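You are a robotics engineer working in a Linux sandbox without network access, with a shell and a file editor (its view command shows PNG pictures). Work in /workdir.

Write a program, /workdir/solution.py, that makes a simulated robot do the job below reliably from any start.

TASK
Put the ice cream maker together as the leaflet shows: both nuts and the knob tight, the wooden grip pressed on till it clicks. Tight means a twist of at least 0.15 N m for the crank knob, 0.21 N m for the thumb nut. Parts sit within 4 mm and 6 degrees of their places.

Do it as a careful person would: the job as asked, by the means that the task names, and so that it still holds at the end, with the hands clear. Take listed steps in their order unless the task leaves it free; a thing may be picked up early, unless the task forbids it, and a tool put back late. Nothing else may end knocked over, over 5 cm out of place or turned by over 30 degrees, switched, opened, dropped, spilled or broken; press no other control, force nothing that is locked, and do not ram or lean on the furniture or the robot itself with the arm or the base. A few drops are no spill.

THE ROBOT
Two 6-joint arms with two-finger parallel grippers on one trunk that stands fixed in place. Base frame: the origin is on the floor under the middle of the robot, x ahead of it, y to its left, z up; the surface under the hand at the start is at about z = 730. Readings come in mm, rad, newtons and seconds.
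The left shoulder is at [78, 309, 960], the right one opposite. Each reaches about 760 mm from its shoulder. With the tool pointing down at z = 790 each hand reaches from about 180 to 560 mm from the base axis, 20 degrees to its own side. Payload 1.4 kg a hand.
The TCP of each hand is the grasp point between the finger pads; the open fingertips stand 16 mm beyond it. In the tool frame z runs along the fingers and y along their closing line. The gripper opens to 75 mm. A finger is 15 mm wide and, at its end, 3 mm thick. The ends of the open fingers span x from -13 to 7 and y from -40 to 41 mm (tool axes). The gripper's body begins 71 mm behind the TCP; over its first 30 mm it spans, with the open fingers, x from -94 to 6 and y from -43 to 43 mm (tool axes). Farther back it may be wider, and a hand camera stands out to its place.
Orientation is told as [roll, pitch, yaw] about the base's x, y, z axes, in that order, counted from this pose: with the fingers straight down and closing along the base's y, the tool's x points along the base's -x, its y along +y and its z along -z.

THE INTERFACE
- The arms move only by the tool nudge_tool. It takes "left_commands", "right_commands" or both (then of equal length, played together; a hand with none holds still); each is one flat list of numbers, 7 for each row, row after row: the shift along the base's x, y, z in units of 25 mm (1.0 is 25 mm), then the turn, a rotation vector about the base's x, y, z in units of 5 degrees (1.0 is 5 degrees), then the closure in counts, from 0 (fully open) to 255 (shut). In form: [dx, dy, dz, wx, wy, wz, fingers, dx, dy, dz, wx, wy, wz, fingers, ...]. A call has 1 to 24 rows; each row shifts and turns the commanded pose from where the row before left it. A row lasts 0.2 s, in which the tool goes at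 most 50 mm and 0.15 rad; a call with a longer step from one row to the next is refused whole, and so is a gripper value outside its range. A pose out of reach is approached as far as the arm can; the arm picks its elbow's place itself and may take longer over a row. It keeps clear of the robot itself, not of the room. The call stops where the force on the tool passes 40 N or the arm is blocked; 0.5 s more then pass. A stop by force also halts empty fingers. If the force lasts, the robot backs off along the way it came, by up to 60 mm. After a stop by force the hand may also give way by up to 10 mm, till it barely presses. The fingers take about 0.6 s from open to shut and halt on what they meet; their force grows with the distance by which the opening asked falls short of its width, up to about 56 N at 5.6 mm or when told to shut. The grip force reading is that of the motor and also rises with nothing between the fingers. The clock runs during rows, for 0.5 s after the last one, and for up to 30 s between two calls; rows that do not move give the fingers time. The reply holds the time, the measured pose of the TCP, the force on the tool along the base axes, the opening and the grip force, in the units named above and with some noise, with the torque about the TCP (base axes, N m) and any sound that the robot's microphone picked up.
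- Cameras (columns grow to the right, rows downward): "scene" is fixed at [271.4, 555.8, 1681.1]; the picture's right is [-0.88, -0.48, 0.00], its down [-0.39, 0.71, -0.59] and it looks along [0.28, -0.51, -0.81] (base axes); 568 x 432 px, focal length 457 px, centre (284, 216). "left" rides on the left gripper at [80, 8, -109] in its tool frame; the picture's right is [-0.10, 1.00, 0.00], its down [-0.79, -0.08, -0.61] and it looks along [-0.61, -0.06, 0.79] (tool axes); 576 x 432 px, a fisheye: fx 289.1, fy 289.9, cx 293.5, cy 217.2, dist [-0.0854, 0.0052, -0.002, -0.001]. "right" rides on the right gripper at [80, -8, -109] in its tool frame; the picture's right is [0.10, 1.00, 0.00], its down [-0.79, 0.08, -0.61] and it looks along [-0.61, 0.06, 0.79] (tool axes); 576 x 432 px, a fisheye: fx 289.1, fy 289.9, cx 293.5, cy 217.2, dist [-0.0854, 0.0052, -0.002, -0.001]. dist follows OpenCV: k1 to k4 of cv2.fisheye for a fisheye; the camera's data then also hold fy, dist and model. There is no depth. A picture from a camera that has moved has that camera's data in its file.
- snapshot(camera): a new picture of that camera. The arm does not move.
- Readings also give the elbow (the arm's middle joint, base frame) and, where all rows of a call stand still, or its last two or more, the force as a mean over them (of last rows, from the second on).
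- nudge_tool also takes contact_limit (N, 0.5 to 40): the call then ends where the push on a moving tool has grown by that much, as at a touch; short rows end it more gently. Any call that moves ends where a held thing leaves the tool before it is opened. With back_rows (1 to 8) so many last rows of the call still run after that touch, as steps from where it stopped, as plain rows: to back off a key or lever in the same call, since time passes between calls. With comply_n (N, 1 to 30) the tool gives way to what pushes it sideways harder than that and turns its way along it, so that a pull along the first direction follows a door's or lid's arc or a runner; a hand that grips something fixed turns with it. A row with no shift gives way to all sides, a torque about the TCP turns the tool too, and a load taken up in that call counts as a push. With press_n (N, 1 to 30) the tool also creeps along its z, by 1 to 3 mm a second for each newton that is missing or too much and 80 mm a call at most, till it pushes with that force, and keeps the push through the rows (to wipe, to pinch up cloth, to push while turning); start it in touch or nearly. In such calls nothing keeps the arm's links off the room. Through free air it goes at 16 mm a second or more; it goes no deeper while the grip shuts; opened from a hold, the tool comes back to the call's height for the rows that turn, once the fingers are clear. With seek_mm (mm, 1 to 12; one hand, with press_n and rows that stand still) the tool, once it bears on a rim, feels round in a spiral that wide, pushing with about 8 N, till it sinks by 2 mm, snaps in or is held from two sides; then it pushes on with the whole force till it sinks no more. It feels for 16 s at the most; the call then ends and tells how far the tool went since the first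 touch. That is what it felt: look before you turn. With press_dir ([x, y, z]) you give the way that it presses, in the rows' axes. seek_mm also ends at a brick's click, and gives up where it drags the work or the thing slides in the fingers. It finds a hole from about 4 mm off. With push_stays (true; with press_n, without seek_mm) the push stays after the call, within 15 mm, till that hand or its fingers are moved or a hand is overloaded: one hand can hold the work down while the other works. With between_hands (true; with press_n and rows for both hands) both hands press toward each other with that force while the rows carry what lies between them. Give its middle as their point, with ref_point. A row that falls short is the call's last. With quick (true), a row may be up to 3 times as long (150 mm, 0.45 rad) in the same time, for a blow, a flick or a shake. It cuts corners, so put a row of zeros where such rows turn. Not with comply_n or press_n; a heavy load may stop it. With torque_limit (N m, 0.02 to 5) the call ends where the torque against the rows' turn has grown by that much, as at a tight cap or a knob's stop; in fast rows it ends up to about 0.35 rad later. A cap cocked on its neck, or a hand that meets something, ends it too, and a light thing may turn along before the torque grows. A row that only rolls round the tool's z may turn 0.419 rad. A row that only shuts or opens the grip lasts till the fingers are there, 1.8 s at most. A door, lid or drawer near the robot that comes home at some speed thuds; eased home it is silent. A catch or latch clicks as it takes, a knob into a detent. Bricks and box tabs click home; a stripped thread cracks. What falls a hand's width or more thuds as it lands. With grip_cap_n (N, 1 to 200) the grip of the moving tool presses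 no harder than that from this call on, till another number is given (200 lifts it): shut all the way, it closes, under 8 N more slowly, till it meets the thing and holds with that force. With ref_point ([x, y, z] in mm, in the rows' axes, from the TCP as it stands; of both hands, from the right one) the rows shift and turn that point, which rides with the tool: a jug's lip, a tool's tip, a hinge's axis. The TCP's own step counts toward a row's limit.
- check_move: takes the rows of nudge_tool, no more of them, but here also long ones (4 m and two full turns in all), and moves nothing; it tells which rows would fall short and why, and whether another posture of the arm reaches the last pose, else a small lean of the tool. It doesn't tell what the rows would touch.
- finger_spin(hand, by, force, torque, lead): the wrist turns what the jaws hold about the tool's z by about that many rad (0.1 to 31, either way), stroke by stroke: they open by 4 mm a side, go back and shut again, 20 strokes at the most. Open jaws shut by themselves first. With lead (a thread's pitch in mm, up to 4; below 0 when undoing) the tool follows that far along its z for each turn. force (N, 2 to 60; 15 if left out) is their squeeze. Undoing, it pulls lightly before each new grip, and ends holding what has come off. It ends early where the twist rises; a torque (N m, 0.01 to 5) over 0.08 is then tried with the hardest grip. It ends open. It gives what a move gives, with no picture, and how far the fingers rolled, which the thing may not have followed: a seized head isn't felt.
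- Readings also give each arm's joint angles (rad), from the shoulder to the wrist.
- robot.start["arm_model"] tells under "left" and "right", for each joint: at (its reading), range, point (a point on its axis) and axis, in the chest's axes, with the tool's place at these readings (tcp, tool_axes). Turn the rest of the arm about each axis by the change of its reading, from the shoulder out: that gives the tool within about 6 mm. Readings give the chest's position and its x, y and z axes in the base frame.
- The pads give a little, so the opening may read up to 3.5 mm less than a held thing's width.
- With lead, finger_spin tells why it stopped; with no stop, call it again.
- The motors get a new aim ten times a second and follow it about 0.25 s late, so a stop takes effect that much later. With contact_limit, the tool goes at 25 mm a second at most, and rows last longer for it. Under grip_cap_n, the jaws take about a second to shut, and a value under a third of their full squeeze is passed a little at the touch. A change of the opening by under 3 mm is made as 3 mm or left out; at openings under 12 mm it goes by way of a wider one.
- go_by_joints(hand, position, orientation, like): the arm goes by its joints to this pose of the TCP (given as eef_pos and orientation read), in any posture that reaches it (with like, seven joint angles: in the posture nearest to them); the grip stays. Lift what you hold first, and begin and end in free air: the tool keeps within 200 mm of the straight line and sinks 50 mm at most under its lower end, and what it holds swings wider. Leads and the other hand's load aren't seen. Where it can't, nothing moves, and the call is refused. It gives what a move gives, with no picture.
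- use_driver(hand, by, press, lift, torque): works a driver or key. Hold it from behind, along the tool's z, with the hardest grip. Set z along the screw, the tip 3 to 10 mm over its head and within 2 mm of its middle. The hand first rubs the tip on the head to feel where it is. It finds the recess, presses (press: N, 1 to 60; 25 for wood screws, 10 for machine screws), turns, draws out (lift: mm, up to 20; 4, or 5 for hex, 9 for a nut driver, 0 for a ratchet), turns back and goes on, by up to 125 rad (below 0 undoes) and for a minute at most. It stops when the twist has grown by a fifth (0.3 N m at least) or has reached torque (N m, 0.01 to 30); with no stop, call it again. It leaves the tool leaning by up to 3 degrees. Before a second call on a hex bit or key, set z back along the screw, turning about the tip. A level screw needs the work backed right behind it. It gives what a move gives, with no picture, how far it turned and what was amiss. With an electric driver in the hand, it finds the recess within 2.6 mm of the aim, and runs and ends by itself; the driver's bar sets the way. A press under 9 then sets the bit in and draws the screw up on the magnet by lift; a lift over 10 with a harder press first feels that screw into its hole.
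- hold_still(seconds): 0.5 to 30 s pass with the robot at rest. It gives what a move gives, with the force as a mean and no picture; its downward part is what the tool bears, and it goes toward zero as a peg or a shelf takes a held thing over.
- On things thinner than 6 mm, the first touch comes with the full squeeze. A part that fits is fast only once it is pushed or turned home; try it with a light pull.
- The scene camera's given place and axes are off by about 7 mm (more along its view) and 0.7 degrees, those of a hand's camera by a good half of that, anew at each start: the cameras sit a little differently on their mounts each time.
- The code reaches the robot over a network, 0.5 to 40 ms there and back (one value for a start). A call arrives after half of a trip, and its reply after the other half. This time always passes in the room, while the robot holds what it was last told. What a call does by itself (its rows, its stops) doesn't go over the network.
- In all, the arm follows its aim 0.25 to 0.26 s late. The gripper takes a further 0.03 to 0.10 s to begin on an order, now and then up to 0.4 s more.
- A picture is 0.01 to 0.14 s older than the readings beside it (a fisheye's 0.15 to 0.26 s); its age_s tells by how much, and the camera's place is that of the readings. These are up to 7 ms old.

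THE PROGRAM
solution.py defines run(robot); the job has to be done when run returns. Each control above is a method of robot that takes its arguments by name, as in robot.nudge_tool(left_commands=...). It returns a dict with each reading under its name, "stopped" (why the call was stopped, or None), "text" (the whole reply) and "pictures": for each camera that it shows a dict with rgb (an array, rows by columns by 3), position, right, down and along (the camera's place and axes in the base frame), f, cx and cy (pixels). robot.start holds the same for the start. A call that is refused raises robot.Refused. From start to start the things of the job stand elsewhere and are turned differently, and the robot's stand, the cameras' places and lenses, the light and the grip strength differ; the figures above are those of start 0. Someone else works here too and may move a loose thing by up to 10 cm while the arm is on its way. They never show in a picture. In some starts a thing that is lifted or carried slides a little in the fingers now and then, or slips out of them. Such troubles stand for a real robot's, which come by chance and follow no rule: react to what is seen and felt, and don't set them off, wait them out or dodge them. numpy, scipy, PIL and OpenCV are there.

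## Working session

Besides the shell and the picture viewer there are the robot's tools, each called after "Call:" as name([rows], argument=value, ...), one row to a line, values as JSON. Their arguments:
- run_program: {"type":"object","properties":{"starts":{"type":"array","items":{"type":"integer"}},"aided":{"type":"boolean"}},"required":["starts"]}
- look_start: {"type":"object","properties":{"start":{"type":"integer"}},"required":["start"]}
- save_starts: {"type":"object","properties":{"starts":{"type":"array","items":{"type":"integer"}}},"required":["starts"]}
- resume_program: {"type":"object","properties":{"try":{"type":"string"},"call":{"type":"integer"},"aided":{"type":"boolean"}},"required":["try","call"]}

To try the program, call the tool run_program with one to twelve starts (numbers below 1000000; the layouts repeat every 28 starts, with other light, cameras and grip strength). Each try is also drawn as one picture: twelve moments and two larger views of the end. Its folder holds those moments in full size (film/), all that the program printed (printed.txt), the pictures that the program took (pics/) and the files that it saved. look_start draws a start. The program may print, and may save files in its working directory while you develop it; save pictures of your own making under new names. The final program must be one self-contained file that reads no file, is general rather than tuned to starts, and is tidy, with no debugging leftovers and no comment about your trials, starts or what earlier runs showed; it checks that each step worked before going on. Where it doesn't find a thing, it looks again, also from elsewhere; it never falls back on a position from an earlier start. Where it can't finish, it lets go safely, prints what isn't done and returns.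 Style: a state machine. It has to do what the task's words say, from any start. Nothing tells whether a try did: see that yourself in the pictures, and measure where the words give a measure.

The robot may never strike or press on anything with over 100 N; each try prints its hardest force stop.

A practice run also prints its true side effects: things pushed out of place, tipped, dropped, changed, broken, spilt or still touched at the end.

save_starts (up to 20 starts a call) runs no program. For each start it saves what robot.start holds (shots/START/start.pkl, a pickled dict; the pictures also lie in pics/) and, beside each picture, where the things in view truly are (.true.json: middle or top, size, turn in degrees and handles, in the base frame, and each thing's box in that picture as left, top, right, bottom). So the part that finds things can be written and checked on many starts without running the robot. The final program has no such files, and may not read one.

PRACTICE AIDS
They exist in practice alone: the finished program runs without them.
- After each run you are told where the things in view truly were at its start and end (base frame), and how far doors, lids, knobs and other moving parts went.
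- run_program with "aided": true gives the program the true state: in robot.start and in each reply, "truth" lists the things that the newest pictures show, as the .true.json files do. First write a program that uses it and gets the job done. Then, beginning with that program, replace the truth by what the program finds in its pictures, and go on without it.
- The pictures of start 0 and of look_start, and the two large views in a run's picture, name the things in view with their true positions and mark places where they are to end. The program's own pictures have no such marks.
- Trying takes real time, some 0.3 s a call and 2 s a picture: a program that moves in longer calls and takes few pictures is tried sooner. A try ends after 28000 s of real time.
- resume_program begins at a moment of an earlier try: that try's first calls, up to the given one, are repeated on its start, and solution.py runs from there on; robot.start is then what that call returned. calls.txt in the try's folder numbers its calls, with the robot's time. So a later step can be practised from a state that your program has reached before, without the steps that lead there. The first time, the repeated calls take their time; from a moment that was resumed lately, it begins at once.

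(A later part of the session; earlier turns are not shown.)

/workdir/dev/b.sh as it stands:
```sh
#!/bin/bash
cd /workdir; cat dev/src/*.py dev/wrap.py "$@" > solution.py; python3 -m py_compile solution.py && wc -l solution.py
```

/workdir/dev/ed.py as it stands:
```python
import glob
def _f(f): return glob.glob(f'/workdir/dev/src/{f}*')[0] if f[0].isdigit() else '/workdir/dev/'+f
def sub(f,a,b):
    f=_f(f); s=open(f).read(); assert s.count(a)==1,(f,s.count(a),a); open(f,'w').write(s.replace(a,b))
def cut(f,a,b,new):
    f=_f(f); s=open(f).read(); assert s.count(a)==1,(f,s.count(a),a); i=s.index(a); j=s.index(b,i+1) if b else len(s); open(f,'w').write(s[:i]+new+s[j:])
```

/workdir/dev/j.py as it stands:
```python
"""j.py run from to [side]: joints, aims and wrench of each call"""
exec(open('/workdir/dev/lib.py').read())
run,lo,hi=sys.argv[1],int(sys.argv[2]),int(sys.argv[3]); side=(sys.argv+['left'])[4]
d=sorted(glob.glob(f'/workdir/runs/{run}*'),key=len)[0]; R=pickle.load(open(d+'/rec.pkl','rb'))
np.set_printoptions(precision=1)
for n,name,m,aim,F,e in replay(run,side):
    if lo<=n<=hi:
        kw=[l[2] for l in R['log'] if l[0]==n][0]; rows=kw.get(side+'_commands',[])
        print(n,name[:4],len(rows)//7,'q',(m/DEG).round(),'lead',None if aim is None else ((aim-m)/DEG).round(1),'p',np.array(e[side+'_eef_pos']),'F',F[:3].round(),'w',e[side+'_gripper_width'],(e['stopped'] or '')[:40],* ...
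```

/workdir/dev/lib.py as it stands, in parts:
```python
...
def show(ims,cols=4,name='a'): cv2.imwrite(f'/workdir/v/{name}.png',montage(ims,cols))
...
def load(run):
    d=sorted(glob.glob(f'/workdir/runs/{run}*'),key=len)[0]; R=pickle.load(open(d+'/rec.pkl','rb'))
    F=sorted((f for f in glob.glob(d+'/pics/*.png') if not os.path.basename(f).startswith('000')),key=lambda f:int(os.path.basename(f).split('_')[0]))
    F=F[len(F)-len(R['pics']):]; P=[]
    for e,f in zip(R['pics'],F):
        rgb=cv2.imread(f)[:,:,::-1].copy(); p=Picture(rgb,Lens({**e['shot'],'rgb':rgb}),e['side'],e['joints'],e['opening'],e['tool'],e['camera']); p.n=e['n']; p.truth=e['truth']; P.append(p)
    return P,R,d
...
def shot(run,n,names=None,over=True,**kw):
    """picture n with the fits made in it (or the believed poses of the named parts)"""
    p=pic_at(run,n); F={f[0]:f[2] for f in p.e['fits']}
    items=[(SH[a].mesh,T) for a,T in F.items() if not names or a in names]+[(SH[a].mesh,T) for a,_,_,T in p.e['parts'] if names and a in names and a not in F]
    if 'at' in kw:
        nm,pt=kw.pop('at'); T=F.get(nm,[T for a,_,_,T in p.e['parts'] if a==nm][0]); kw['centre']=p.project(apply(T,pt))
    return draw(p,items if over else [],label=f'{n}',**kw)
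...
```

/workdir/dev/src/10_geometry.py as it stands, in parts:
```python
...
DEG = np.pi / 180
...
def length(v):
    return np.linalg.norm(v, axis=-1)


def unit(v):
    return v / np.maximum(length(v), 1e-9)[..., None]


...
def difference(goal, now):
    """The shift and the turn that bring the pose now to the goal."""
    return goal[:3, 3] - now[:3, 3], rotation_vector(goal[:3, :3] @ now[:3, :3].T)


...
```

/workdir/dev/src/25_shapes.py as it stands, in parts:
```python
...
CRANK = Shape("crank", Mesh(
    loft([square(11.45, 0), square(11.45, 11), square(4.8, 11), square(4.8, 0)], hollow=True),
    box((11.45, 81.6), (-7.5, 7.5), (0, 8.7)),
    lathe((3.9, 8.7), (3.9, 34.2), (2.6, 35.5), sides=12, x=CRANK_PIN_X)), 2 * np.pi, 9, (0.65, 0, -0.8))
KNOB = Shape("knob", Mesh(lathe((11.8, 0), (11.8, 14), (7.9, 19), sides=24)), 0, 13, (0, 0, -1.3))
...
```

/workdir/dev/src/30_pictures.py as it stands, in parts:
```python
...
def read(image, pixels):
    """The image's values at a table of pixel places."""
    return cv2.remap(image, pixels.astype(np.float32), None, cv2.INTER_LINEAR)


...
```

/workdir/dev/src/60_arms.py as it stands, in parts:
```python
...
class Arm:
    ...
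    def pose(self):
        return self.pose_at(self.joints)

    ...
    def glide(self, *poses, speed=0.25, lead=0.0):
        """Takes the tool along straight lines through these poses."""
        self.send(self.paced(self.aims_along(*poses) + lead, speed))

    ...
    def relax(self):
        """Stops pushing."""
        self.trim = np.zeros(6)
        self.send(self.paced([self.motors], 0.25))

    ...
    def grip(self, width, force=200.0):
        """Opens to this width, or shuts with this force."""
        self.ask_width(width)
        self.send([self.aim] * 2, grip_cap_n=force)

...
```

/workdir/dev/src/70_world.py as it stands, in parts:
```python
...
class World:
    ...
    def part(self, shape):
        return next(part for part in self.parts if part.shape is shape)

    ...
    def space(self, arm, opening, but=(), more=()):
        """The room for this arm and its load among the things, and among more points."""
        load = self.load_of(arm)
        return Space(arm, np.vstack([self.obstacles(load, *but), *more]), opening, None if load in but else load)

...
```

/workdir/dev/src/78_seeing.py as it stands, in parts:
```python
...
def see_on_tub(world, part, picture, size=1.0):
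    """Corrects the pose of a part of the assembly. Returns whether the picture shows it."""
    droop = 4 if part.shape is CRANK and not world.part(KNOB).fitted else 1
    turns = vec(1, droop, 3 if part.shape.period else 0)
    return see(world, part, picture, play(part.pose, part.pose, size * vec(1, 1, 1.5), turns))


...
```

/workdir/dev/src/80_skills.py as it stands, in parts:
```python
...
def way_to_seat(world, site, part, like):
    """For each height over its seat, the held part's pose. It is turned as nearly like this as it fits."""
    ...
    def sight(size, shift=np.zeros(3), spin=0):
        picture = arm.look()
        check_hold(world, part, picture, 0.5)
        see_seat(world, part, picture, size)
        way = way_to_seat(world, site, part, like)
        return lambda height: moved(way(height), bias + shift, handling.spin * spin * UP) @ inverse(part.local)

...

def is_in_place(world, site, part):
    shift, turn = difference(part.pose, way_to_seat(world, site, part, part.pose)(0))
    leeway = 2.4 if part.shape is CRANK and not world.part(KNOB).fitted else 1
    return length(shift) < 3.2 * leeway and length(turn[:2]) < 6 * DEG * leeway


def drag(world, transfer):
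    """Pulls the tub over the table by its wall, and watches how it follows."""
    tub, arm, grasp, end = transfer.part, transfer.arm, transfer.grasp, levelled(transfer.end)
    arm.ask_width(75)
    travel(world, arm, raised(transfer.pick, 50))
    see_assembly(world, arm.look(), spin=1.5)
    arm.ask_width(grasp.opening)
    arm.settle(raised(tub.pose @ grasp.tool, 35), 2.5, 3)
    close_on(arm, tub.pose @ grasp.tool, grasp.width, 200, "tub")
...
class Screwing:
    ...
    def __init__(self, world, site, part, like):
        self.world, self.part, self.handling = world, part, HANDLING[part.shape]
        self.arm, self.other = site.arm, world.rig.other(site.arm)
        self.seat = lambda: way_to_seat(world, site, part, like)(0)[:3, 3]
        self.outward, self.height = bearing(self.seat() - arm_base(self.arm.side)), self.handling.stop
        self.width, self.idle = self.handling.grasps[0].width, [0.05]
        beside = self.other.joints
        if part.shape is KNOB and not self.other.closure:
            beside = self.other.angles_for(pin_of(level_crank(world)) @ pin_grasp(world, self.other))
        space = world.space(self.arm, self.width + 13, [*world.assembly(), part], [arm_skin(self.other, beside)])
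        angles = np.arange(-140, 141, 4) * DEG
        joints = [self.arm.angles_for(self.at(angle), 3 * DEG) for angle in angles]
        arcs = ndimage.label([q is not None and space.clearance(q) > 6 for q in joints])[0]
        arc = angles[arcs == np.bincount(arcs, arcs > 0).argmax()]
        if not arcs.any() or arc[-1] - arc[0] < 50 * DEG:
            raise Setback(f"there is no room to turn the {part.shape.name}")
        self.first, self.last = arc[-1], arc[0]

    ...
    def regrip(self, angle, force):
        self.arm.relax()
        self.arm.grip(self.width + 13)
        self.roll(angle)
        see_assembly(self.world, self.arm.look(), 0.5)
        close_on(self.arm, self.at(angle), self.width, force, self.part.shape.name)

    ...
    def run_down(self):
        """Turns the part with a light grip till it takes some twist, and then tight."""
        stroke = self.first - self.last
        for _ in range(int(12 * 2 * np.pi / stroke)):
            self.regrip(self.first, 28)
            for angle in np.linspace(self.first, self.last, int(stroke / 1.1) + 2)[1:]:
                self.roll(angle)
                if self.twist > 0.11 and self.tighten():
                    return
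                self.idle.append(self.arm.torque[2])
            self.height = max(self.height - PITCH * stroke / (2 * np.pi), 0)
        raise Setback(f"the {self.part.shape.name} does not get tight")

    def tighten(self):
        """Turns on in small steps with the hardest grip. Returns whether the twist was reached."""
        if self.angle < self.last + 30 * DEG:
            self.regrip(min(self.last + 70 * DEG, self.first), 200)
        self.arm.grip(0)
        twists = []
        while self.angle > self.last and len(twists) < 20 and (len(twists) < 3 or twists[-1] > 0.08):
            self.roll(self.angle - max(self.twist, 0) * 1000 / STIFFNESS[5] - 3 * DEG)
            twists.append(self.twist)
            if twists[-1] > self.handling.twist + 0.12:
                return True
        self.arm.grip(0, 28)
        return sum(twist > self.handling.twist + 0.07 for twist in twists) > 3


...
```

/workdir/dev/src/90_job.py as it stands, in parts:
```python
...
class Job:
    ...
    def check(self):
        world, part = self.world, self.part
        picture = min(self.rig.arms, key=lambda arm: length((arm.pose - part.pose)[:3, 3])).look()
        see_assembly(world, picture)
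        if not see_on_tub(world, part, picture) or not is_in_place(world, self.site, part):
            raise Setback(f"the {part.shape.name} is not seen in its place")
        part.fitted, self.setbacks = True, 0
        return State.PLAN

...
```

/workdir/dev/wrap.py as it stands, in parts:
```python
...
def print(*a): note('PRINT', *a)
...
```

```bash
cd /workdir; python3 dev/m.py 035_start6 -r | cut -c1-140 | head -230
```

```text
0 RESUME 0.00 /workdir/runs/034_start6/state_981.pkl
981 RECOVER
985 PLAN
985 PUT_DOWN
988 see knob 0.67/79 [0.1 0 -0.1] [0 0 0]
995 lower from 6.9 to 0.0 (-2.0) in 3 [-0.7 0.1] [0 0.2 0.1]
1001 see knob 0.60/87 [-0.7 -0.2 0.1] [0 0 0]
1002 PLAN
1002 FETCH knob left lean 0 [299. 360] -> [343. 153.]
1005 see knob 0.62/87 [-0.2 0 -0.5] [0 0.1 0]
1015 see knob 0.64/79 [-0.3 -0.1 0.5] [-0.6 0.1 0]
1016 INSERT
1020 see knob 0.61/79 [0.1 -0.4 0.1] [-0.1 -0.1 0]
1025 see knob 0.57/79 [0 0 0.1] [0.1 0.1 0]
1028 lower from 14.0 to 8.7 (8.6) in 2 [0.3 0.4] [0.1 -0.3 0.1]
1031 see knob 0.61/80 [0 0 0] [0.1 -0.1 0]
1036 lower from 15.1 to 6.9 (8.2) in 3 [1.8 -0.4] [0.1 -0.3 0.1]
1039 see crank 0.50/172 0.53/172 [-0.3 0.5 -1.5] [1.1 1.6 0.2]
1046 roll -4 at -3 h 8.2 twist 0.02 Tz 0.07 [-0.8 -0.8 -0.2] w 22.60
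1051 SCREW
1054 see knob 0.46/89 0.49/87 [1.9 -0.6 -2.1] [-0.2 0.2 0]
1060 roll 120 at 121 h 6.1 twist -0.03 Tz 0.02 [-2.1 0.6 0.5] w 36.70
1068 roll 77 at 78 h 6.1 twist 0.05 Tz 0.10 [1.4 -0.3 -0.2] w 23.00
1069 roll 35 at 35 h 6.1 twist -0.02 Tz 0.06 [0.9 -0.4 -0.7] w 23.00
1070 roll -8 at -8 h 6.1 twist -0.02 Tz 0.04 [1.4 -0.3 -0.3] w 23.00
1073 roll 120 at 120 h 5.7 twist -0.10 Tz -0.04 [-5.1 -0.3 3.] w 36.90
1080 roll 77 at 78 h 5.7 twist 0.02 Tz 0.07 [0.9 -1.7 0.1] w 23.00
1081 roll 35 at 35 h 5.7 twist -0.02 Tz 0.04 [1. -0.8 0.2] w 23.00
1082 roll -8 at -8 h 5.7 twist -0.04 Tz 0.02 [1.2 0.1 0.5] w 23.00
1085 roll 120 at 120 h 5.2 twist -0.06 Tz -0.01 [-4.6 -1.7 2.3] w 36.90
1092 roll 77 at 78 h 5.2 twist 0.01 Tz 0.06 [1.6 -1.7 -0.3] w 23.20
1093 roll 35 at 36 h 5.2 twist -0.00 Tz 0.05 [1.5 -0.5 -0.3] w 23.20
1094 roll -8 at -8 h 5.2 twist -0.02 Tz 0.03 [1.8 -0.7 -0.1] w 23.00
1097 roll 120 at 120 h 4.8 twist -0.10 Tz -0.05 [-4.5 -0.6 2.9] w 37.00
1104 roll 77 at 78 h 4.8 twist 0.02 Tz 0.07 [2.1 -0.9 0.1] w 23.20
1105 roll 35 at 35 h 4.8 twist 0.00 Tz 0.05 [1.8 -0.7 -0.1] w 23.20
1106 roll -8 at -8 h 4.8 twist -0.02 Tz 0.03 [2.1 0.2 0.1] w 23.20
1109 roll 120 at 120 h 4.4 twist -0.06 Tz -0.01 [-3.9 1. 2.7] w 37.00
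1116 roll 77 at 78 h 4.4 twist 0.00 Tz 0.05 [1.9 -2.2 -0.4] w 23.00
1117 roll 35 at 36 h 4.4 twist 0.00 Tz 0.05 [1.8 -1.3 -0.5] w 23.00
1118 roll -8 at -8 h 4.4 twist 0.00 Tz 0.05 [1.9 -2.2 -0.2] w 23.00
1121 roll 120 at 120 h 3.9 twist -0.06 Tz -0.01 [-4.1 -0.4 3.2] w 37.00
1129 roll 77 at 78 h 3.9 twist 0.00 Tz 0.05 [2.1 -1.4 -0.4] w 23.00
1130 roll 35 at 35 h 3.9 twist 0.07 Tz 0.12 [2.8 -1.3 -0.1] w 23.00
1131 roll -8 at -8 h 3.9 twist 0.01 Tz 0.06 [2.8 -1.2 0.1] w 23.00
1134 roll 120 at 120 h 3.5 twist -0.06 Tz -0.01 [-3.9 0.1 2.9] w 36.90
1141 roll 77 at 78 h 3.5 twist 0.03 Tz 0.08 [1.7 -1.8 0.2] w 22.80
1142 roll 35 at 35 h 3.5 twist 0.02 Tz 0.07 [1.5 -2. 0.2] w 22.80
1143 roll -8 at -8 h 3.5 twist -0.01 Tz 0.04 [1.7 -1.9 0.6] w 22.80
1146 roll 120 at 120 h 3.0 twist -0.03 Tz 0.02 [-4.7 -0.6 3.7] w 36.90
1153 roll 77 at 78 h 3.0 twist 0.02 Tz 0.07 [1.7 -1.8 -0.8] w 23.00
1154 roll 35 at 35 h 3.0 twist 0.00 Tz 0.05 [2.3 -0.9 -1.1] w 23.00
1155 roll -8 at -7 h 3.0 twist 0.00 Tz 0.05 [2.3 -0.8 -0.8] w 22.80
1158 roll 120 at 121 h 2.6 twist -0.04 Tz 0.01 [-4.1 0 4.4] w 36.90
1166 roll 77 at 78 h 2.6 twist 0.01 Tz 0.06 [2.4 -1.1 0.2] w 23.00
1167 roll 35 at 35 h 2.6 twist 0.02 Tz 0.07 [2.7 -1. 0] w 23.00
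1168 roll -8 at -8 h 2.6 twist -0.03 Tz 0.02 [2.7 -1.4 0.3] w 23.00
1171 roll 120 at 120 h 2.1 twist -0.08 Tz -0.03 [-4.6 -0.6 4.] w 36.90
1178 roll 77 at 78 h 2.1 twist 0.01 Tz 0.06 [0.5 -1.1 -0.2] w 23.20
1179 roll 35 at 35 h 2.1 twist 0.00 Tz 0.05 [0.9 -0.8 -0.1] w 23.20
1180 roll -8 at -7 h 2.1 twist 0.00 Tz 0.05 [2.1 -0.4 -0.2] w 23.00
1183 roll 120 at 120 h 1.7 twist -0.09 Tz -0.04 [-3.8 1.1 4.2] w 37.00
1191 roll 77 at 78 h 1.7 twist -0.02 Tz 0.03 [2. -0.9 -1.6] w 23.20
1192 roll 35 at 35 h 1.7 twist 0.01 Tz 0.06 [2.7 -1.8 -1.9] w 23.20
1193 roll -8 at -8 h 1.7 twist -0.01 Tz 0.04 [2.4 -2.7 -1.8] w 23.20
1196 roll 120 at 120 h 1.2 twist -0.07 Tz -0.02 [-3.6 0.9 4.9] w 36.10
1203 roll 77 at 78 h 1.2 twist 0.03 Tz 0.08 [2.3 0.6 0.2] w 23.20
1204 roll 35 at 36 h 1.2 twist 0.00 Tz 0.05 [2.9 -0.7 0] w 23.20
1205 roll -8 at -8 h 1.2 twist 0.00 Tz 0.05 [2.8 -1.6 0.7] w 23.20
1208 roll 120 at 121 h 0.8 twist -0.10 Tz -0.05 [-2.9 2.2 5.] w 37.00
1216 roll 77 at 78 h 0.8 twist 0.04 Tz 0.09 [2.1 -0.3 0.3] w 23.20
1217 roll 35 at 35 h 0.8 twist -0.01 Tz 0.04 [2.4 -0.7 -0.1] w 23.20
1218 roll -8 at -8 h 0.8 twist 0.00 Tz 0.05 [2.6 -1.6 0.1] w 23.20
1221 roll 120 at 120 h 0.4 twist -0.11 Tz -0.06 [-4.8 0.9 5.4] w 37.00
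1229 roll 77 at 78 h 0.4 twist -0.03 Tz 0.02 [1.5 -0.6 0.1] w 23.00
1230 roll 35 at 35 h 0.4 twist -0.01 Tz 0.04 [1.9 -1. -0.2] w 23.00
1231 roll -8 at -7 h 0.4 twist -0.01 Tz 0.04 [2.1 -1. 0] w 23.00
1234 roll 120 at 120 h 0.0 twist -0.10 Tz -0.05 [-3.4 1. 5.] w 37.00
1241 roll 77 at 78 h 0.0 twist 0.01 Tz 0.06 [2.5 -0.4 0.4] w 23.00
1242 roll 35 at 36 h 0.0 twist -0.01 Tz 0.04 [3.3 -0.4 0.6] w 23.00
1243 roll -8 at -7 h 0.0 twist -0.01 Tz 0.04 [3.1 -1.7 0.7] w 23.00
1246 roll 120 at 121 h 0.0 twist -0.06 Tz -0.01 [-4.9 2.8 5.2] w 37.00
1254 roll 77 at 78 h 0.0 twist 0.01 Tz 0.06 [2.5 0.6 0.7] w 23.00
1255 roll 35 at 35 h 0.0 twist 0.04 Tz 0.09 [3.1 -1.1 0.9] w 23.00
1256 roll -8 at -7 h 0.0 twist -0.03 Tz 0.02 [3.8 -1.7 1.] w 23.00
1259 roll 120 at 120 h 0.0 twist -0.10 Tz -0.05 [-4.4 -1.7 5.8] w 36.90
1267 roll 77 at 78 h 0.0 twist 0.01 Tz 0.06 [2.6 -0.4 0.7] w 23.00
1268 roll 35 at 37 h 0.0 twist 0.18 Tz 0.23 [3.6 -0.2 0.5] w 23.20
1270 roll 32 at 35 h 0.0 twist 0.26 Tz 0.31 [3. -0.4 0.7] w 23.00
1271 roll 29 at 32 h 0.0 twist 0.22 Tz 0.27 [3.1 -0.6 0.6] w 23.00
1272 roll 27 at 30 h 0.0 twist 0.28 Tz 0.33 [3.2 -0.9 0.6] w 23.00
1280 CHECK
1282 see knob 0.51/85 0.53/85 [1.5 -1.7 2.6] [0.2 -0.4 0]
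1282 at check:2258
1282 PRINT Setback: the knob is not seen in its place.
1283 RECOVER
1285 PLAN
1285 SCREW
1288 see crank 0.45/176 0.47/186 [0.7 -0.4 0.6] [0.6 -0.9 0.4]
1295 see knob 0.51/85 0.52/79 [0.7 -0.1 -2.2] [-0.2 0.2 0]
1303 roll 120 at 120 h 0.4 twist -0.05 Tz 0.00 [-2.2 0.6 1.9] w 36.90
1311 roll 58 at 60 h 0.4 twist 0.19 Tz 0.24 [2.6 0.5 0.6] w 23.00
1313 roll 56 at 58 h 0.4 twist 0.22 Tz 0.27 [2.5 0.1 0.6] w 22.60
1314 roll 53 at 56 h 0.4 twist 0.23 Tz 0.28 [3.2 -0.2 0.8] w 22.60
1315 roll 51 at 53 h 0.4 twist 0.21 Tz 0.26 [2.7 -0.1 0.8] w 22.60
1316 roll 48 at 50 h 0.4 twist 0.21 Tz 0.26 [2.8 0 0.7] w 22.60
1317 roll 45 at 48 h 0.4 twist 0.18 Tz 0.23 [3. -0.4 0.8] w 22.60
1318 roll 43 at 46 h 0.4 twist 0.22 Tz 0.27 [3.1 -0.3 1.] w 22.60
1319 roll 41 at 43 h 0.4 twist 0.26 Tz 0.31 [3.4 -0.4 0.9] w 22.60
1320 roll 38 at 41 h 0.4 twist 0.22 Tz 0.27 [3.1 -0.4 0.9] w 22.60
1321 roll 36 at 39 h 0.4 twist 0.23 Tz 0.28 [2.9 -0.3 0.9] w 22.60
1322 roll 34 at 36 h 0.4 twist 0.29 Tz 0.34 [2.6 -0.4 0.8] w 22.60
1330 CHECK
1332 see knob 0.53/85 0.57/85 [1.7 -1.6 2.3] [0 -0.7 0]
1332 at check:2258
1332 PRINT Setback: the knob is not seen in its place.
1333 RECOVER
1335 PLAN
1335 SCREW
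1338 see crank 0.50/193 0.54/208 [0.7 -1.4 0.4] [0.6 -2. 1.8]
1345 see knob 0.48/85 0.49/85 [1.2 -0.4 -1.3] [0 0.2 0]
1353 roll 120 at 120 h 1.0 twist -0.03 Tz 0.02 [-2.7 1.3 2.] w 36.70
1361 roll 62 at 64 h 1.0 twist 0.11 Tz 0.16 [5.1 1.4 1.] w 23.00
1362 at screw:2242 run_down:2062 _logged_roll:2331 roll:2019 send:924
1362 PRINT Setback: the left arm was stopped: stopped in row 10 (left hand): the held thing left the tool; .
```

```bash
cd /workdir; python3 dev/j.py 035_start6 1358 1362 left; cat > dev/t1.py <<'E'
exec(open('/workdir/dev/lib.py').read())
R=load('035_start6')[1]
for n,name,kw,e in R['log'][-3:]: print(n,name,e['text'][:200].replace('\n',' | '), e['left_gripper_width'], e['left_gripper_force'])
show([shot('035_start6',n,['knob'],half=45,size=330) for n in (1054,1282,1295,1332)]+[shot('035_start6',n,['knob'],over=False,at=('knob',(0,0,9)),half=45,size=330) for n in (1054,1282,1295,1332)],4)
E
python3 dev/t1.py
```

```text
1358 nudg 3 q [ 20.   7.  96.  77.  90. 115.] lead [ 0.2 -0.1  1.5 -2.2  0.1 -0.5] p [347.5 149.6 984.2] F [ 0. -1.  1.] w 36.7 
1359 nudg 3 q [ 21.   7.  96.  77.  90. 115.] lead [ 0.2 -0.1  1.7 -2.4  0.2 -0.5] p [347.5 149.6 984.1] F [-1.  0. -0.] w 36.7 
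1360 nudg 2 q [ 21.   7.  96.  76.  90. 115.] lead [ 0.2 -0.1  1.7 -1.7 -0.2 -0.5] p [350.4 149.4 984.2] F [0. 1. 0.] w 23.2 
1361 nudg 10 q [21. 16. 85. 78. 90. 59.] lead [ 0.7  0.5  1.  -0.4 -0.4 -2. ] p [353.1 147.1 984.3] F [-1.  1.  0.] w 23.0 
1362 nudg 10 q [27. 20. 78. 76. 91.  7.] lead [ 0. -0.  0. -0.  0. -0.] p [361.6 139.  985.5] F [ 0. -0. -0.] w 3.8 stopped in row 10 (left hand): the held 
1360 nudge_tool time: 1972.3 | left_eef_pos: [350.4, 149.4, 984.2] | left_orientation: [-0.013, 0.0, 1.649] | left_ft_force: [0.2, 0.6, 0.3] | left_mean force: [-0.63, 0.5, -0.16] | left_torque: [-0.07, 0.09, 0.01] | left_grippe 23.2 24.6
1361 nudge_tool time: 1975.4 | left_eef_pos: [353.1, 147.1, 984.3] | left_orientation: [-0.016, -0.015, 0.663] | left_ft_force: [-1.4, 1.1, 0.2] | left_torque: [-0.03, -0.01, 0.16] | left_gripper_width: 23.0 | left_gripper_force 23.0 24.9
1362 nudge_tool time: 1977.7 | left_eef_pos: [361.6, 139.0, 985.5] | left_orientation: [0.0, -0.091, -0.351] | left_ft_force: [0.5, -0.2, -0.4] | left_torque: [-0.04, -0.05, 0.03] | left_gripper_width: 3.8 | left_gripper_force:  3.8 0.0
```

View /workdir/v/a.png

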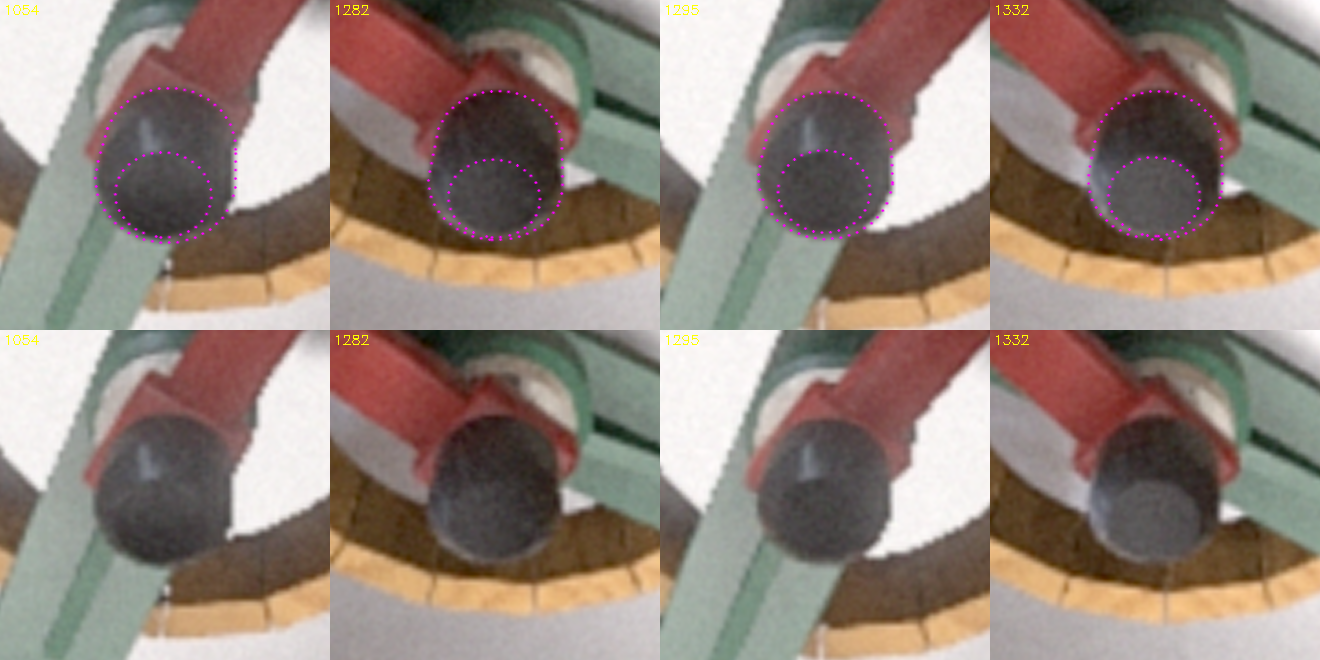

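```bash
cd /workdir; cat > dev/e1.py <<'E'
exec(open('dev/ed.py').read())
cut('80','def is_in_place','def drag','''def is_in_place(world, site, part, picture):
    """Whether the part is seen on its seat. One picture tells little along the line of sight."""
    if not see_on_tub(world, part, picture):
        return False
    shift, turn = difference(part.pose, way_to_seat(world, site, part, part.pose)(0))
    line = unit(part.pose[:3, 3] - picture.eye)
    leeway = 2.4 if part.shape is CRANK and not world.part(KNOB).fitted else 1
    return length(shift - 0.6 * (shift @ line) * line) < 3 * leeway and length(turn[:2]) < 6 * DEG * leeway


''')
sub('90','if not see_on_tub(world, part, picture) or not is_in_place(world, self.site, part):','if not is_in_place(world, self.site, part, picture):')
sub('80','''        self.arm.relax()
        self.arm.grip(self.width + 13)
''','''        self.arm.glide(self.arm.pose)
        self.arm.grip(self.width + 16)
''')
sub('80','space = world.space(self.arm, self.width + 13,','space = world.space(self.arm, self.width + 16,')
sub('80','self.regrip(self.first, 28)','self.regrip(self.first, self.handling.force)')
sub('80','self.arm.grip(0, 28)','self.arm.grip(0, self.handling.force)')
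E
python3 dev/e1.py; bash dev/b.sh
```

```text
2409 solution.py
```

Call:
resume_program(try="035_start6", call=1280, aided=true)

```text
start 6: the program ran to its end; ended at 2105 s after 170 calls; force stops 0; side effects: none; picture: runs/036_start6/film.png
truly, at the start (base frame, mm): wooden tub middle [531.0, 171.0, 830.0], turned 89.0 degrees; cream can middle [347.0, 187.0, 802.0], turned -61.0 degrees; dasher middle [419.0, 382.0, 842.0], turned 6.0 degrees; can lid middle [349.0, 594.0, 744.0], turned 87.0 degrees; top frame middle [465.0, -81.0, 744.0], turned 163.0 degrees; white bushing middle [422.0, -246.0, 734.0], turned -169.0 degrees; crank middle [318.0, -209.0, 748.0], turned -85.0 degrees; thumb nut middle [433.0, -338.0, 737.0], turned 165.0 degrees; thumb nut middle [264.0, -28.0, 737.0], turned 123.0 degrees; crank knob middle [323.0, 78.0, 739.0], turned -39.0 degrees; wooden grip middle [491.0, -250.0, 742.0], turned 45.0 degrees
truly, at the end (base frame, mm): wooden tub middle [349.0, 146.0, 830.0], turned 62.0 degrees; cream can middle [349.0, 147.0, 814.0], turned -75.0 degrees; can lid middle [349.0, 147.0, 893.0], turned 14.0 degrees; top frame middle [349.0, 147.0, 925.0], turned -118.0 degrees; white bushing middle [349.0, 147.0, 943.0], turned -119.0 degrees; crank middle [323.0, 124.0, 966.0], turned -138.0 degrees; thumb nut middle [399.0, 242.0, 928.0], turned -114.0 degrees; thumb nut middle [298.0, 51.0, 928.0], turned 178.0 degrees; crank knob middle [350.0, 147.0, 970.0], turned 85.0 degrees; wooden grip middle [296.0, 99.0, 985.0], turned -69.0 degrees
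calls 1450 wall 410 cpu 9 fitted 9 Setback: the knob is not seen in its place. Setback: the wooden grip has not clicked. Setback: the wooden grip has not clicked. Setback: the wooden grip has not clicked. Setback: the wooden grip has not clicked.
```

```bash
cd /workdir; python3 dev/m.py 036_start6 -r | cut -c1-150 | head -120
```

```text
0 RESUME 0.00 /workdir/runs/035_start6/state_1280.pkl
1280 CHECK
1282 see knob 0.55/85 0.59/86 [1.7 -1.9 2.4] [0.2 -0.7 0]
1282 at check:2262
1282 PRINT Setback: the knob is not seen in its place.
1283 RECOVER
1285 PLAN
1285 SCREW
1288 see crank 0.44/171 0.45/171 [0.8 -0.5 1.] [1.1 -1.8 1.4]
1295 see knob 0.46/85 0.48/85 [1.4 -0.1 -2.] [-0.2 -0.1 0]
1302 roll 120 at 120 h 0.4 twist -0.04 Tz 0.01 [-0.4 0.2 -0.1] w 39.70
1307 roll 58 at 60 h 0.4 twist 0.19 Tz 0.24 [4.9 0.1 -0.3] w 22.60
1309 roll 56 at 58 h 0.4 twist 0.16 Tz 0.21 [4.9 0 -0.1] w 22.40
1310 roll 53 at 56 h 0.4 twist 0.18 Tz 0.23 [4.8 -0.3 0] w 22.40
1311 roll 51 at 54 h 0.4 twist 0.19 Tz 0.24 [4.7 -0.2 -0.2] w 22.40
1312 roll 49 at 52 h 0.4 twist 0.21 Tz 0.26 [4.8 -0.4 -0.1] w 22.40
1313 roll 47 at 49 h 0.4 twist 0.25 Tz 0.30 [4.9 -0.7 -0.2] w 22.40
1314 roll 44 at 46 h 0.4 twist 0.23 Tz 0.28 [5. -0.6 -0.2] w 22.40
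1315 roll 41 at 44 h 0.4 twist 0.23 Tz 0.28 [4.8 -0.5 -0.2] w 22.40
1316 roll 39 at 41 h 0.4 twist 0.24 Tz 0.29 [5. -0.9 -0.2] w 22.40
1317 roll 36 at 39 h 0.4 twist 0.23 Tz 0.28 [4.9 -1. -0.3] w 22.40
1318 roll 34 at 37 h 0.4 twist 0.28 Tz 0.33 [5.2 -1.1 -0.2] w 22.40
1326 CHECK
1328 see knob 0.51/86 0.53/86 [1.2 -1.4 2.2] [0.1 -0.7 0]
1329 PLAN
1329 truth crank knob [-0.5 0.9 230.5] yaw 24.00 tilt 0
1330 FETCH wooden grip right lean 25 [487. -247.] -> [294. 91.]
1333 see wooden grip 0.71/119 [1. -0.5 0] [0.1 -0.1 -0.8]
1339 see wooden grip 0.65/125 [-0.3 0.8 0.3] [-0.2 0.2 0.8]
1340 INSERT
1344 see wooden grip 0.67/121 [-0.6 0.6 2.5] [-1.8 -0.3 0]
1344 see crank 0.35/130 0.40/129 [0.6 -1. -0.7] [0.2 -0.4 -1.2]
1347 see wooden grip 0.74/123 [0 -0.5 0.6] [-0.3 0.2 0]
1347 see crank 0.40/140 0.40/143 [0.6 -0.3 -0.1] [0 0 -0.9]
1357 lower from 32.3 to 3.4 (4.0) in 6 [1.3 -0.6] [-0.2 -0.2 -0.1]
1361 PRESS
1365 see crank 0.64/142 [0.3 0 0.5] [-0.8 -0.1 -0.2]
1365 see wooden grip 0.58/104 [-0.6 1.1 0.9] [0.3 -0.1 0]
1373 lower from 4.3 to -0.1 (-1.0) in 3 [-1.2 1.] [0 0 0]
1383 at press:2254 press_grip:2119
1383 PRINT Setback: the wooden grip has not clicked.
1383 RECOVER
1385 PLAN
1385 PRESS
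1388 see crank 0.63/140 [0.3 0 0.4] [-0.3 0.1 -0.7]
1388 see wooden grip 0.54/101 0.55/101 [0 0.9 -0.4] [-0.2 0.2 0]
1396 lower from 4.0 to -1.0 (-1.0) in 3 [-0.5 0] [0 -0.1 0]
1406 at press:2254 press_grip:2119
1406 PRINT Setback: the wooden grip has not clicked.
1406 RECOVER
1408 PLAN
1408 PRESS
1411 see crank 0.68/131 [0.3 0.2 0.3] [-0.3 0.2 -0.3]
1411 see wooden grip 0.56/103 [0.4 0.2 -0.4] [0.3 -0.2 0]
1419 lower from 4.8 to -0.7 (-1.0) in 3 [-1.2 0.6] [0.2 0.1 -0.1]
1429 at press:2254 press_grip:2119
1429 PRINT Setback: the wooden grip has not clicked.
1429 RECOVER
1431 PLAN
1431 PRESS
1434 see crank 0.66/130 [0.1 0.1 0.1] [-0.1 0.1 -0.1]
1434 see wooden grip 0.61/101 [0.1 0.2 0.4] [-0.1 0 0]
1440 lower from 5.1 to -0.7 (-1.0) in 2 [-1.7 0.1] [-0.3 -0.4 -0.1]
1450 at press:2254 press_grip:2119
1450 PRINT Setback: the wooden grip has not clicked.
```

View /workdir/runs/036_start6/film.png

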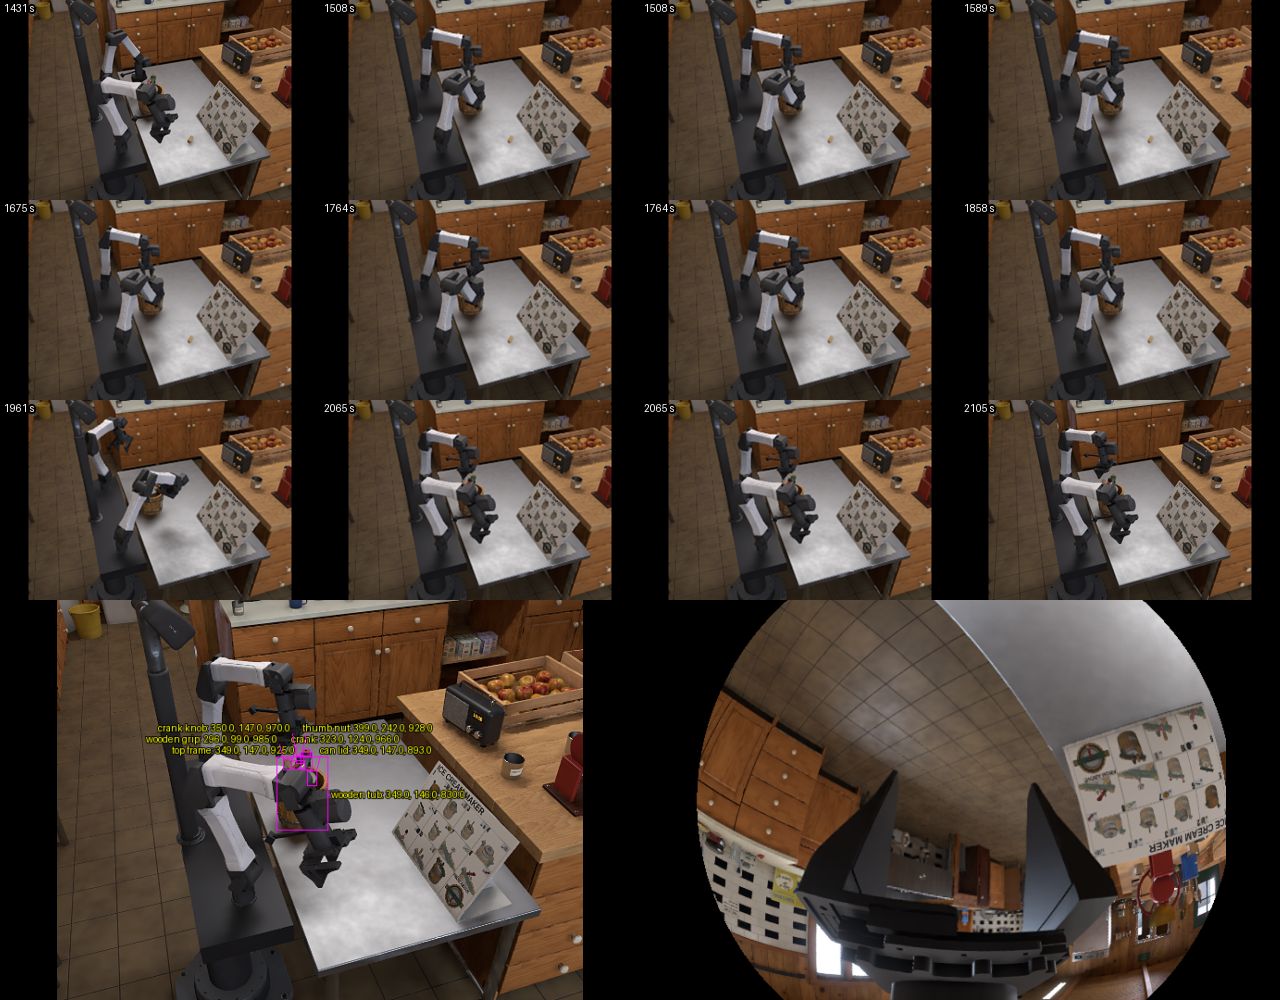

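```bash
cd /workdir; python3 dev/j.py 036_start6 1349 1361 right | sed 's/q \[[^]]*\]//'; python3 dev/j.py 036_start6 1366 1384 left| sed 's/q \[[^]]*\]//'; python3 dev/j.py 036_start6 1396 1405 left| sed 's/q \[[^]]*\]//'; cat > dev/t1.py <<'E'
exec(open('/workdir/dev/lib.py').read())
R=load('036_start6')[1]
for n,name,kw,e in R['log']:
    if n in (1380,): print(e['text'])
    if 'heard' in e['text'] or 'sound' in e['text']: print(n,[l for l in e['text'].split('\n') if 'heard' in l or 'sound' in l])
    if name=='snapshot' and n>1340: print(n,[(t['name'],t['centre'],t.get('tilt')) for t in e['truth'] if t['name'] in ('wooden grip','crank')])
show([shot('036_start6',n,['wooden grip','crank'],at=('wooden grip',(0,0,20)),half=90,size=420,over=o) for o in (1,0) for n in (1347,1365,1434)],3)
E
python3 dev/t1.py
```

```text
1349 nudg 3  lead [ 0.1  1.  -1.2  1.  -0.1 -0.2] p [ 295.    94.9 1009.6] F [-3. -1. -1.] w 21.3 
1350 nudg 3  lead [ 0.2  0.9 -1.5  1.1 -0.2 -0.1] p [ 294.4   94.8 1010.4] F [-1. -1. -1.] w 21.3 
1351 nudg 3  lead [ 0.2  1.2 -0.8  0.1 -0.2  0.4] p [ 294.6   95.6 1013.1] F [-0. -1. -0.] w 21.3 
1352 nudg 4  lead [ 0.2  1.7  0.  -0.5 -0.4  0.7] p [ 295.8   95.5 1008. ] F [-0. -0.  1.] w 21.3 
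1353 nudg 3  lead [ 0.2  1.5 -0.  -0.2 -0.3  0.6] p [ 295.5   96.3 1001.4] F [0. 1. 1.] w 21.3 
1354 nudg 3  lead [ 0.1  1.5 -0.1 -0.  -0.3  0.6] p [295.6  96.5 994.5] F [ 0. -1.  1.] w 21.3 
1355 nudg 3  lead [ 0.1  1.3 -0.1 -0.1 -0.3  0.6] p [296.2  96.4 986.6] F [ 0. -0.  1.] w 21.3 
1356 nudg 3  lead [ 0.1  0.9  0.   0.4 -0.2  0.6] p [295.4  96.3 986.1] F [ 0. -0.  0.] w 21.3 
1357 nudg 5  lead [0.2 2.  0.8 1.1 3.2 0.7] p [295.9  95.6 984.2] F [-1.  0.  4.] w 21.3 
1358 nudg 5  lead [ 0.   0.6 -0.2  0.4  0.3  0.4] p [295.7  95.8 985.7] F [1. 1. 0.] w 21.3 
1359 nudg 2  lead [ 0.   0.6 -0.2  0.4  0.3  0.5] p [295.6  95.7 985.6] F [ 1.  0. -0.] w 39.3 
1360 nudg 6  lead [ 0.  -0.5 -0.9  0.6 -0.2  0.5] p [ 295.5   94.8 1022.3] F [-0.  0. -1.] w 39.3 
1361 nudg 2  lead [ 0.  -0.5 -0.9  0.5 -0.2  0.5] p [ 295.4   94.7 1022.4] F [ 0. -0. -1.] w 75.0 
1366 nudg 2  lead [ 0.4  0.6  0.8 -0.6  0.7  0.1] p [ 289.   102.4 1056.5] F [0. 0. 0.] w 0.0 
1367 nudg 5  lead [ 0.3  0.1  1.2 -1.2  0.4 -0.1] p [ 288.5   99.2 1032.2] F [ 1. -0.  0.] w 0.0 
1368 nudg 3  lead [ 0.   0.2  0.8 -1.3  0.1 -0.2] p [ 292.    98.9 1035. ] F [-0. -0.  0.] w 0.0 
1369 nudg 3  lead [-0.   0.   1.6 -1.3  0.1 -0.3] p [ 291.    98.2 1033.3] F [ 3. -2.  2.] w 0.0 
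1370 nudg 3  lead [-0.1  0.3  0.9 -1.3  0.3 -0.4] p [ 291.4   98.9 1033.1] F [-1.  0. -0.] w 0.0 
1371 nudg 3  lead [ 0.  -0.6  1.7 -1.6  0.3 -0.2] p [ 291.7   99.4 1030. ] F [ 2. -2.  2.] w 0.0 
1372 nudg 3  lead [ 0.   0.7  1.6 -1.5  0.3  0.1] p [ 291.5   99.  1029.3] F [-1.  1.  0.] w 0.0 
1373 nudg 3  lead [ 0.1  1.6  2.  -1.6  0.2  0.1] p [ 291.1   99.7 1028.5] F [ 0. -0.  7.] w 0.0 
1374 nudg 3  lead [ 0.   2.3  2.5 -1.5  0.2  0.1] p [ 291.4   99.2 1027.3] F [ 1. -2. 10.] w 0.0  heard: snap
1375 nudg 3  lead [ 0.   3.1  3.2 -1.6  0.3  0.1] p [ 291.4   99.2 1026.8] F [-0. -2. 13.] w 0.0 
1376 nudg 3  lead [-0.2  4.1  3.6 -1.5  0.1  0. ] p [ 290.8   98.7 1026.3] F [-2.  1. 17.] w 0.0 
1377 nudg 3  lead [-0.1  4.8  4.3 -1.6  0.2  0. ] p [ 291.    98.9 1025.9] F [-1.  1. 20.] w 0.0 
1378 nudg 3  lead [-0.1  5.4  5.  -1.8  0.1  0. ] p [ 291.3   99.2 1024.7] F [-1.  1. 22.] w 0.0 
1379 nudg 3  lead [-0.1  6.   5.3 -1.9  0.2  0. ] p [ 290.6   99.6 1021.5] F [-1.  1. 25.] w 0.0 
1380 nudg 3  lead [-0.1  6.6  5.9 -2.1  0.1 -0.1] p [ 290.5   99.4 1020.6] F [-1.  1. 29.] w 0.0 
1381 nudg 8  lead [ 0.4  0.5  1.7 -0.3  0.8  0.4] p [ 290.1   98.2 1028.3] F [ 2. -0.  5.] w 0.0 
1382 nudg 4  lead [ 0.1  0.6  0.7 -0.5  0.7  0.5] p [ 286.1   99.1 1055.5] F [-1.  2. -2.] w 0.0 
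1383 nudg 2  lead [ 0.1  0.5  0.8 -0.6  0.7  0.2] p [ 285.8   99.2 1055.5] F [-0. -0. -1.] w 74.9 
1384 nudg 3  lead [ 0.3 -0.4  1.1 -0.6  0.8  0.4] p [ 283.2   99.3 1056. ] F [ 2. -2.  0.] w 74.9 
1396 nudg 3  lead [-0.2  1.8  1.8 -1.1  0.2  0. ] p [ 292.4  100.6 1027.6] F [-0. -1.  6.] w 0.0 
1397 nudg 3  lead [-0.2  2.6  2.4 -1.2  0.4  0. ] p [ 292.1  100.3 1027.1] F [-0. -1.  9.] w 0.0 
1398 nudg 3  lead [-0.2  3.3  3.1 -1.3  0.6  0. ] p [ 291.8  100.2 1026.6] F [-1. -1. 13.] w 0.0 
1399 nudg 3  lead [-0.2  4.   3.8 -1.6  0.5 -0. ] p [ 291.8  100.2 1026.3] F [-2.  1. 14.] w 0.0 
1400 nudg 3  lead [-0.2  4.8  4.5 -1.7  0.6 -0.1] p [ 291.7  100.  1025.9] F [-0. -0. 20.] w 0.0 
1401 nudg 3  lead [-0.2  5.5  5.  -2.   0.6 -0.1] p [ 290.9  100.8 1024.5] F [-1. -0. 23.] w 0.0 
1402 nudg 3  lead [-0.2  5.8  5.5 -2.1  0.6 -0.1] p [ 291.2  100.3 1021.4] F [-1.  0. 25.] w 0.0 
1403 nudg 3  lead [-0.2  6.5  6.2 -2.3  0.7 -0.2] p [ 291.   100.  1020.4] F [-1. -1. 30.] w 0.0 
1404 nudg 7  lead [ 0.3  0.4  1.7 -0.4  0.7  0.5] p [ 290.5   98.7 1028. ] F [1. 0. 5.] w 0.0 
1405 nudg 4  lead [ 0.6  0.8  0.6 -0.5  0.8  0.7] p [ 287.6  102.  1055.6] F [-2.  3. -3.] w 0.0 
1344 [('crank', [323.0, 122.0, 967.0], 0), ('wooden grip', [297.0, 93.0, 1031.0], 4)]
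1347 [('crank', [323.0, 122.0, 967.0], 0), ('wooden grip', [296.0, 96.0, 1014.0], 1)]
1365 [('crank', [322.0, 123.0, 966.0], 0), ('wooden grip', [294.0, 97.0, 986.0], 0)]
1374 ['heard: snap']
time: 2015.5
left_eef_pos: [290.5, 99.4, 1020.6]
left_orientation: [-0.015, -0.164, -0.74]
left_ft_force: [-0.7, 1.2, 28.9]
left_torque: [0.02, -0.01, 0.04]
left_gripper_width: 0.0
left_gripper_force: 39.9
left_joint angles: [0.709, 0.159, 0.0, 1.477, 1.344, 1.55, -0.031]
left_elbow: [107.0, 260.0, 1220.9]
right_eef_pos: [237.9, -454.3, 1049.5]
right_orientation: [-0.04, -0.452, -0.658]
right_ft_force: [1.8, -0.8, 0.1]
right_torque: [0.0, -0.04, 0.03]
right_gripper_width: 75.0
right_gripper_force: 0.1
right_joint angles: [-0.691, -0.349, 0.0, 1.852, 1.187, 1.595, -0.03]
right_elbow: [5.7, -255.2, 1208.0]
left joints allow a turn about the tool's z of: [2.094, -2.094]
chest position: [-0.2, -0.1, 960.1]
chest axes: [[1.0, 0.0, 0.0003], [0.0, 1.0, 0.0001], [-0.0003, -0.0001, 1.0]]
1388 [('crank', [323.0, 123.0, 966.0], 0), ('wooden grip', [295.0, 98.0, 985.0], 0)]
1411 [('crank', [323.0, 123.0, 966.0], 0), ('wooden grip', [295.0, 98.0, 985.0], 0)]
1434 [('crank', [323.0, 124.0, 966.0], 0), ('wooden grip', [296.0, 99.0, 985.0], 0)]
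```

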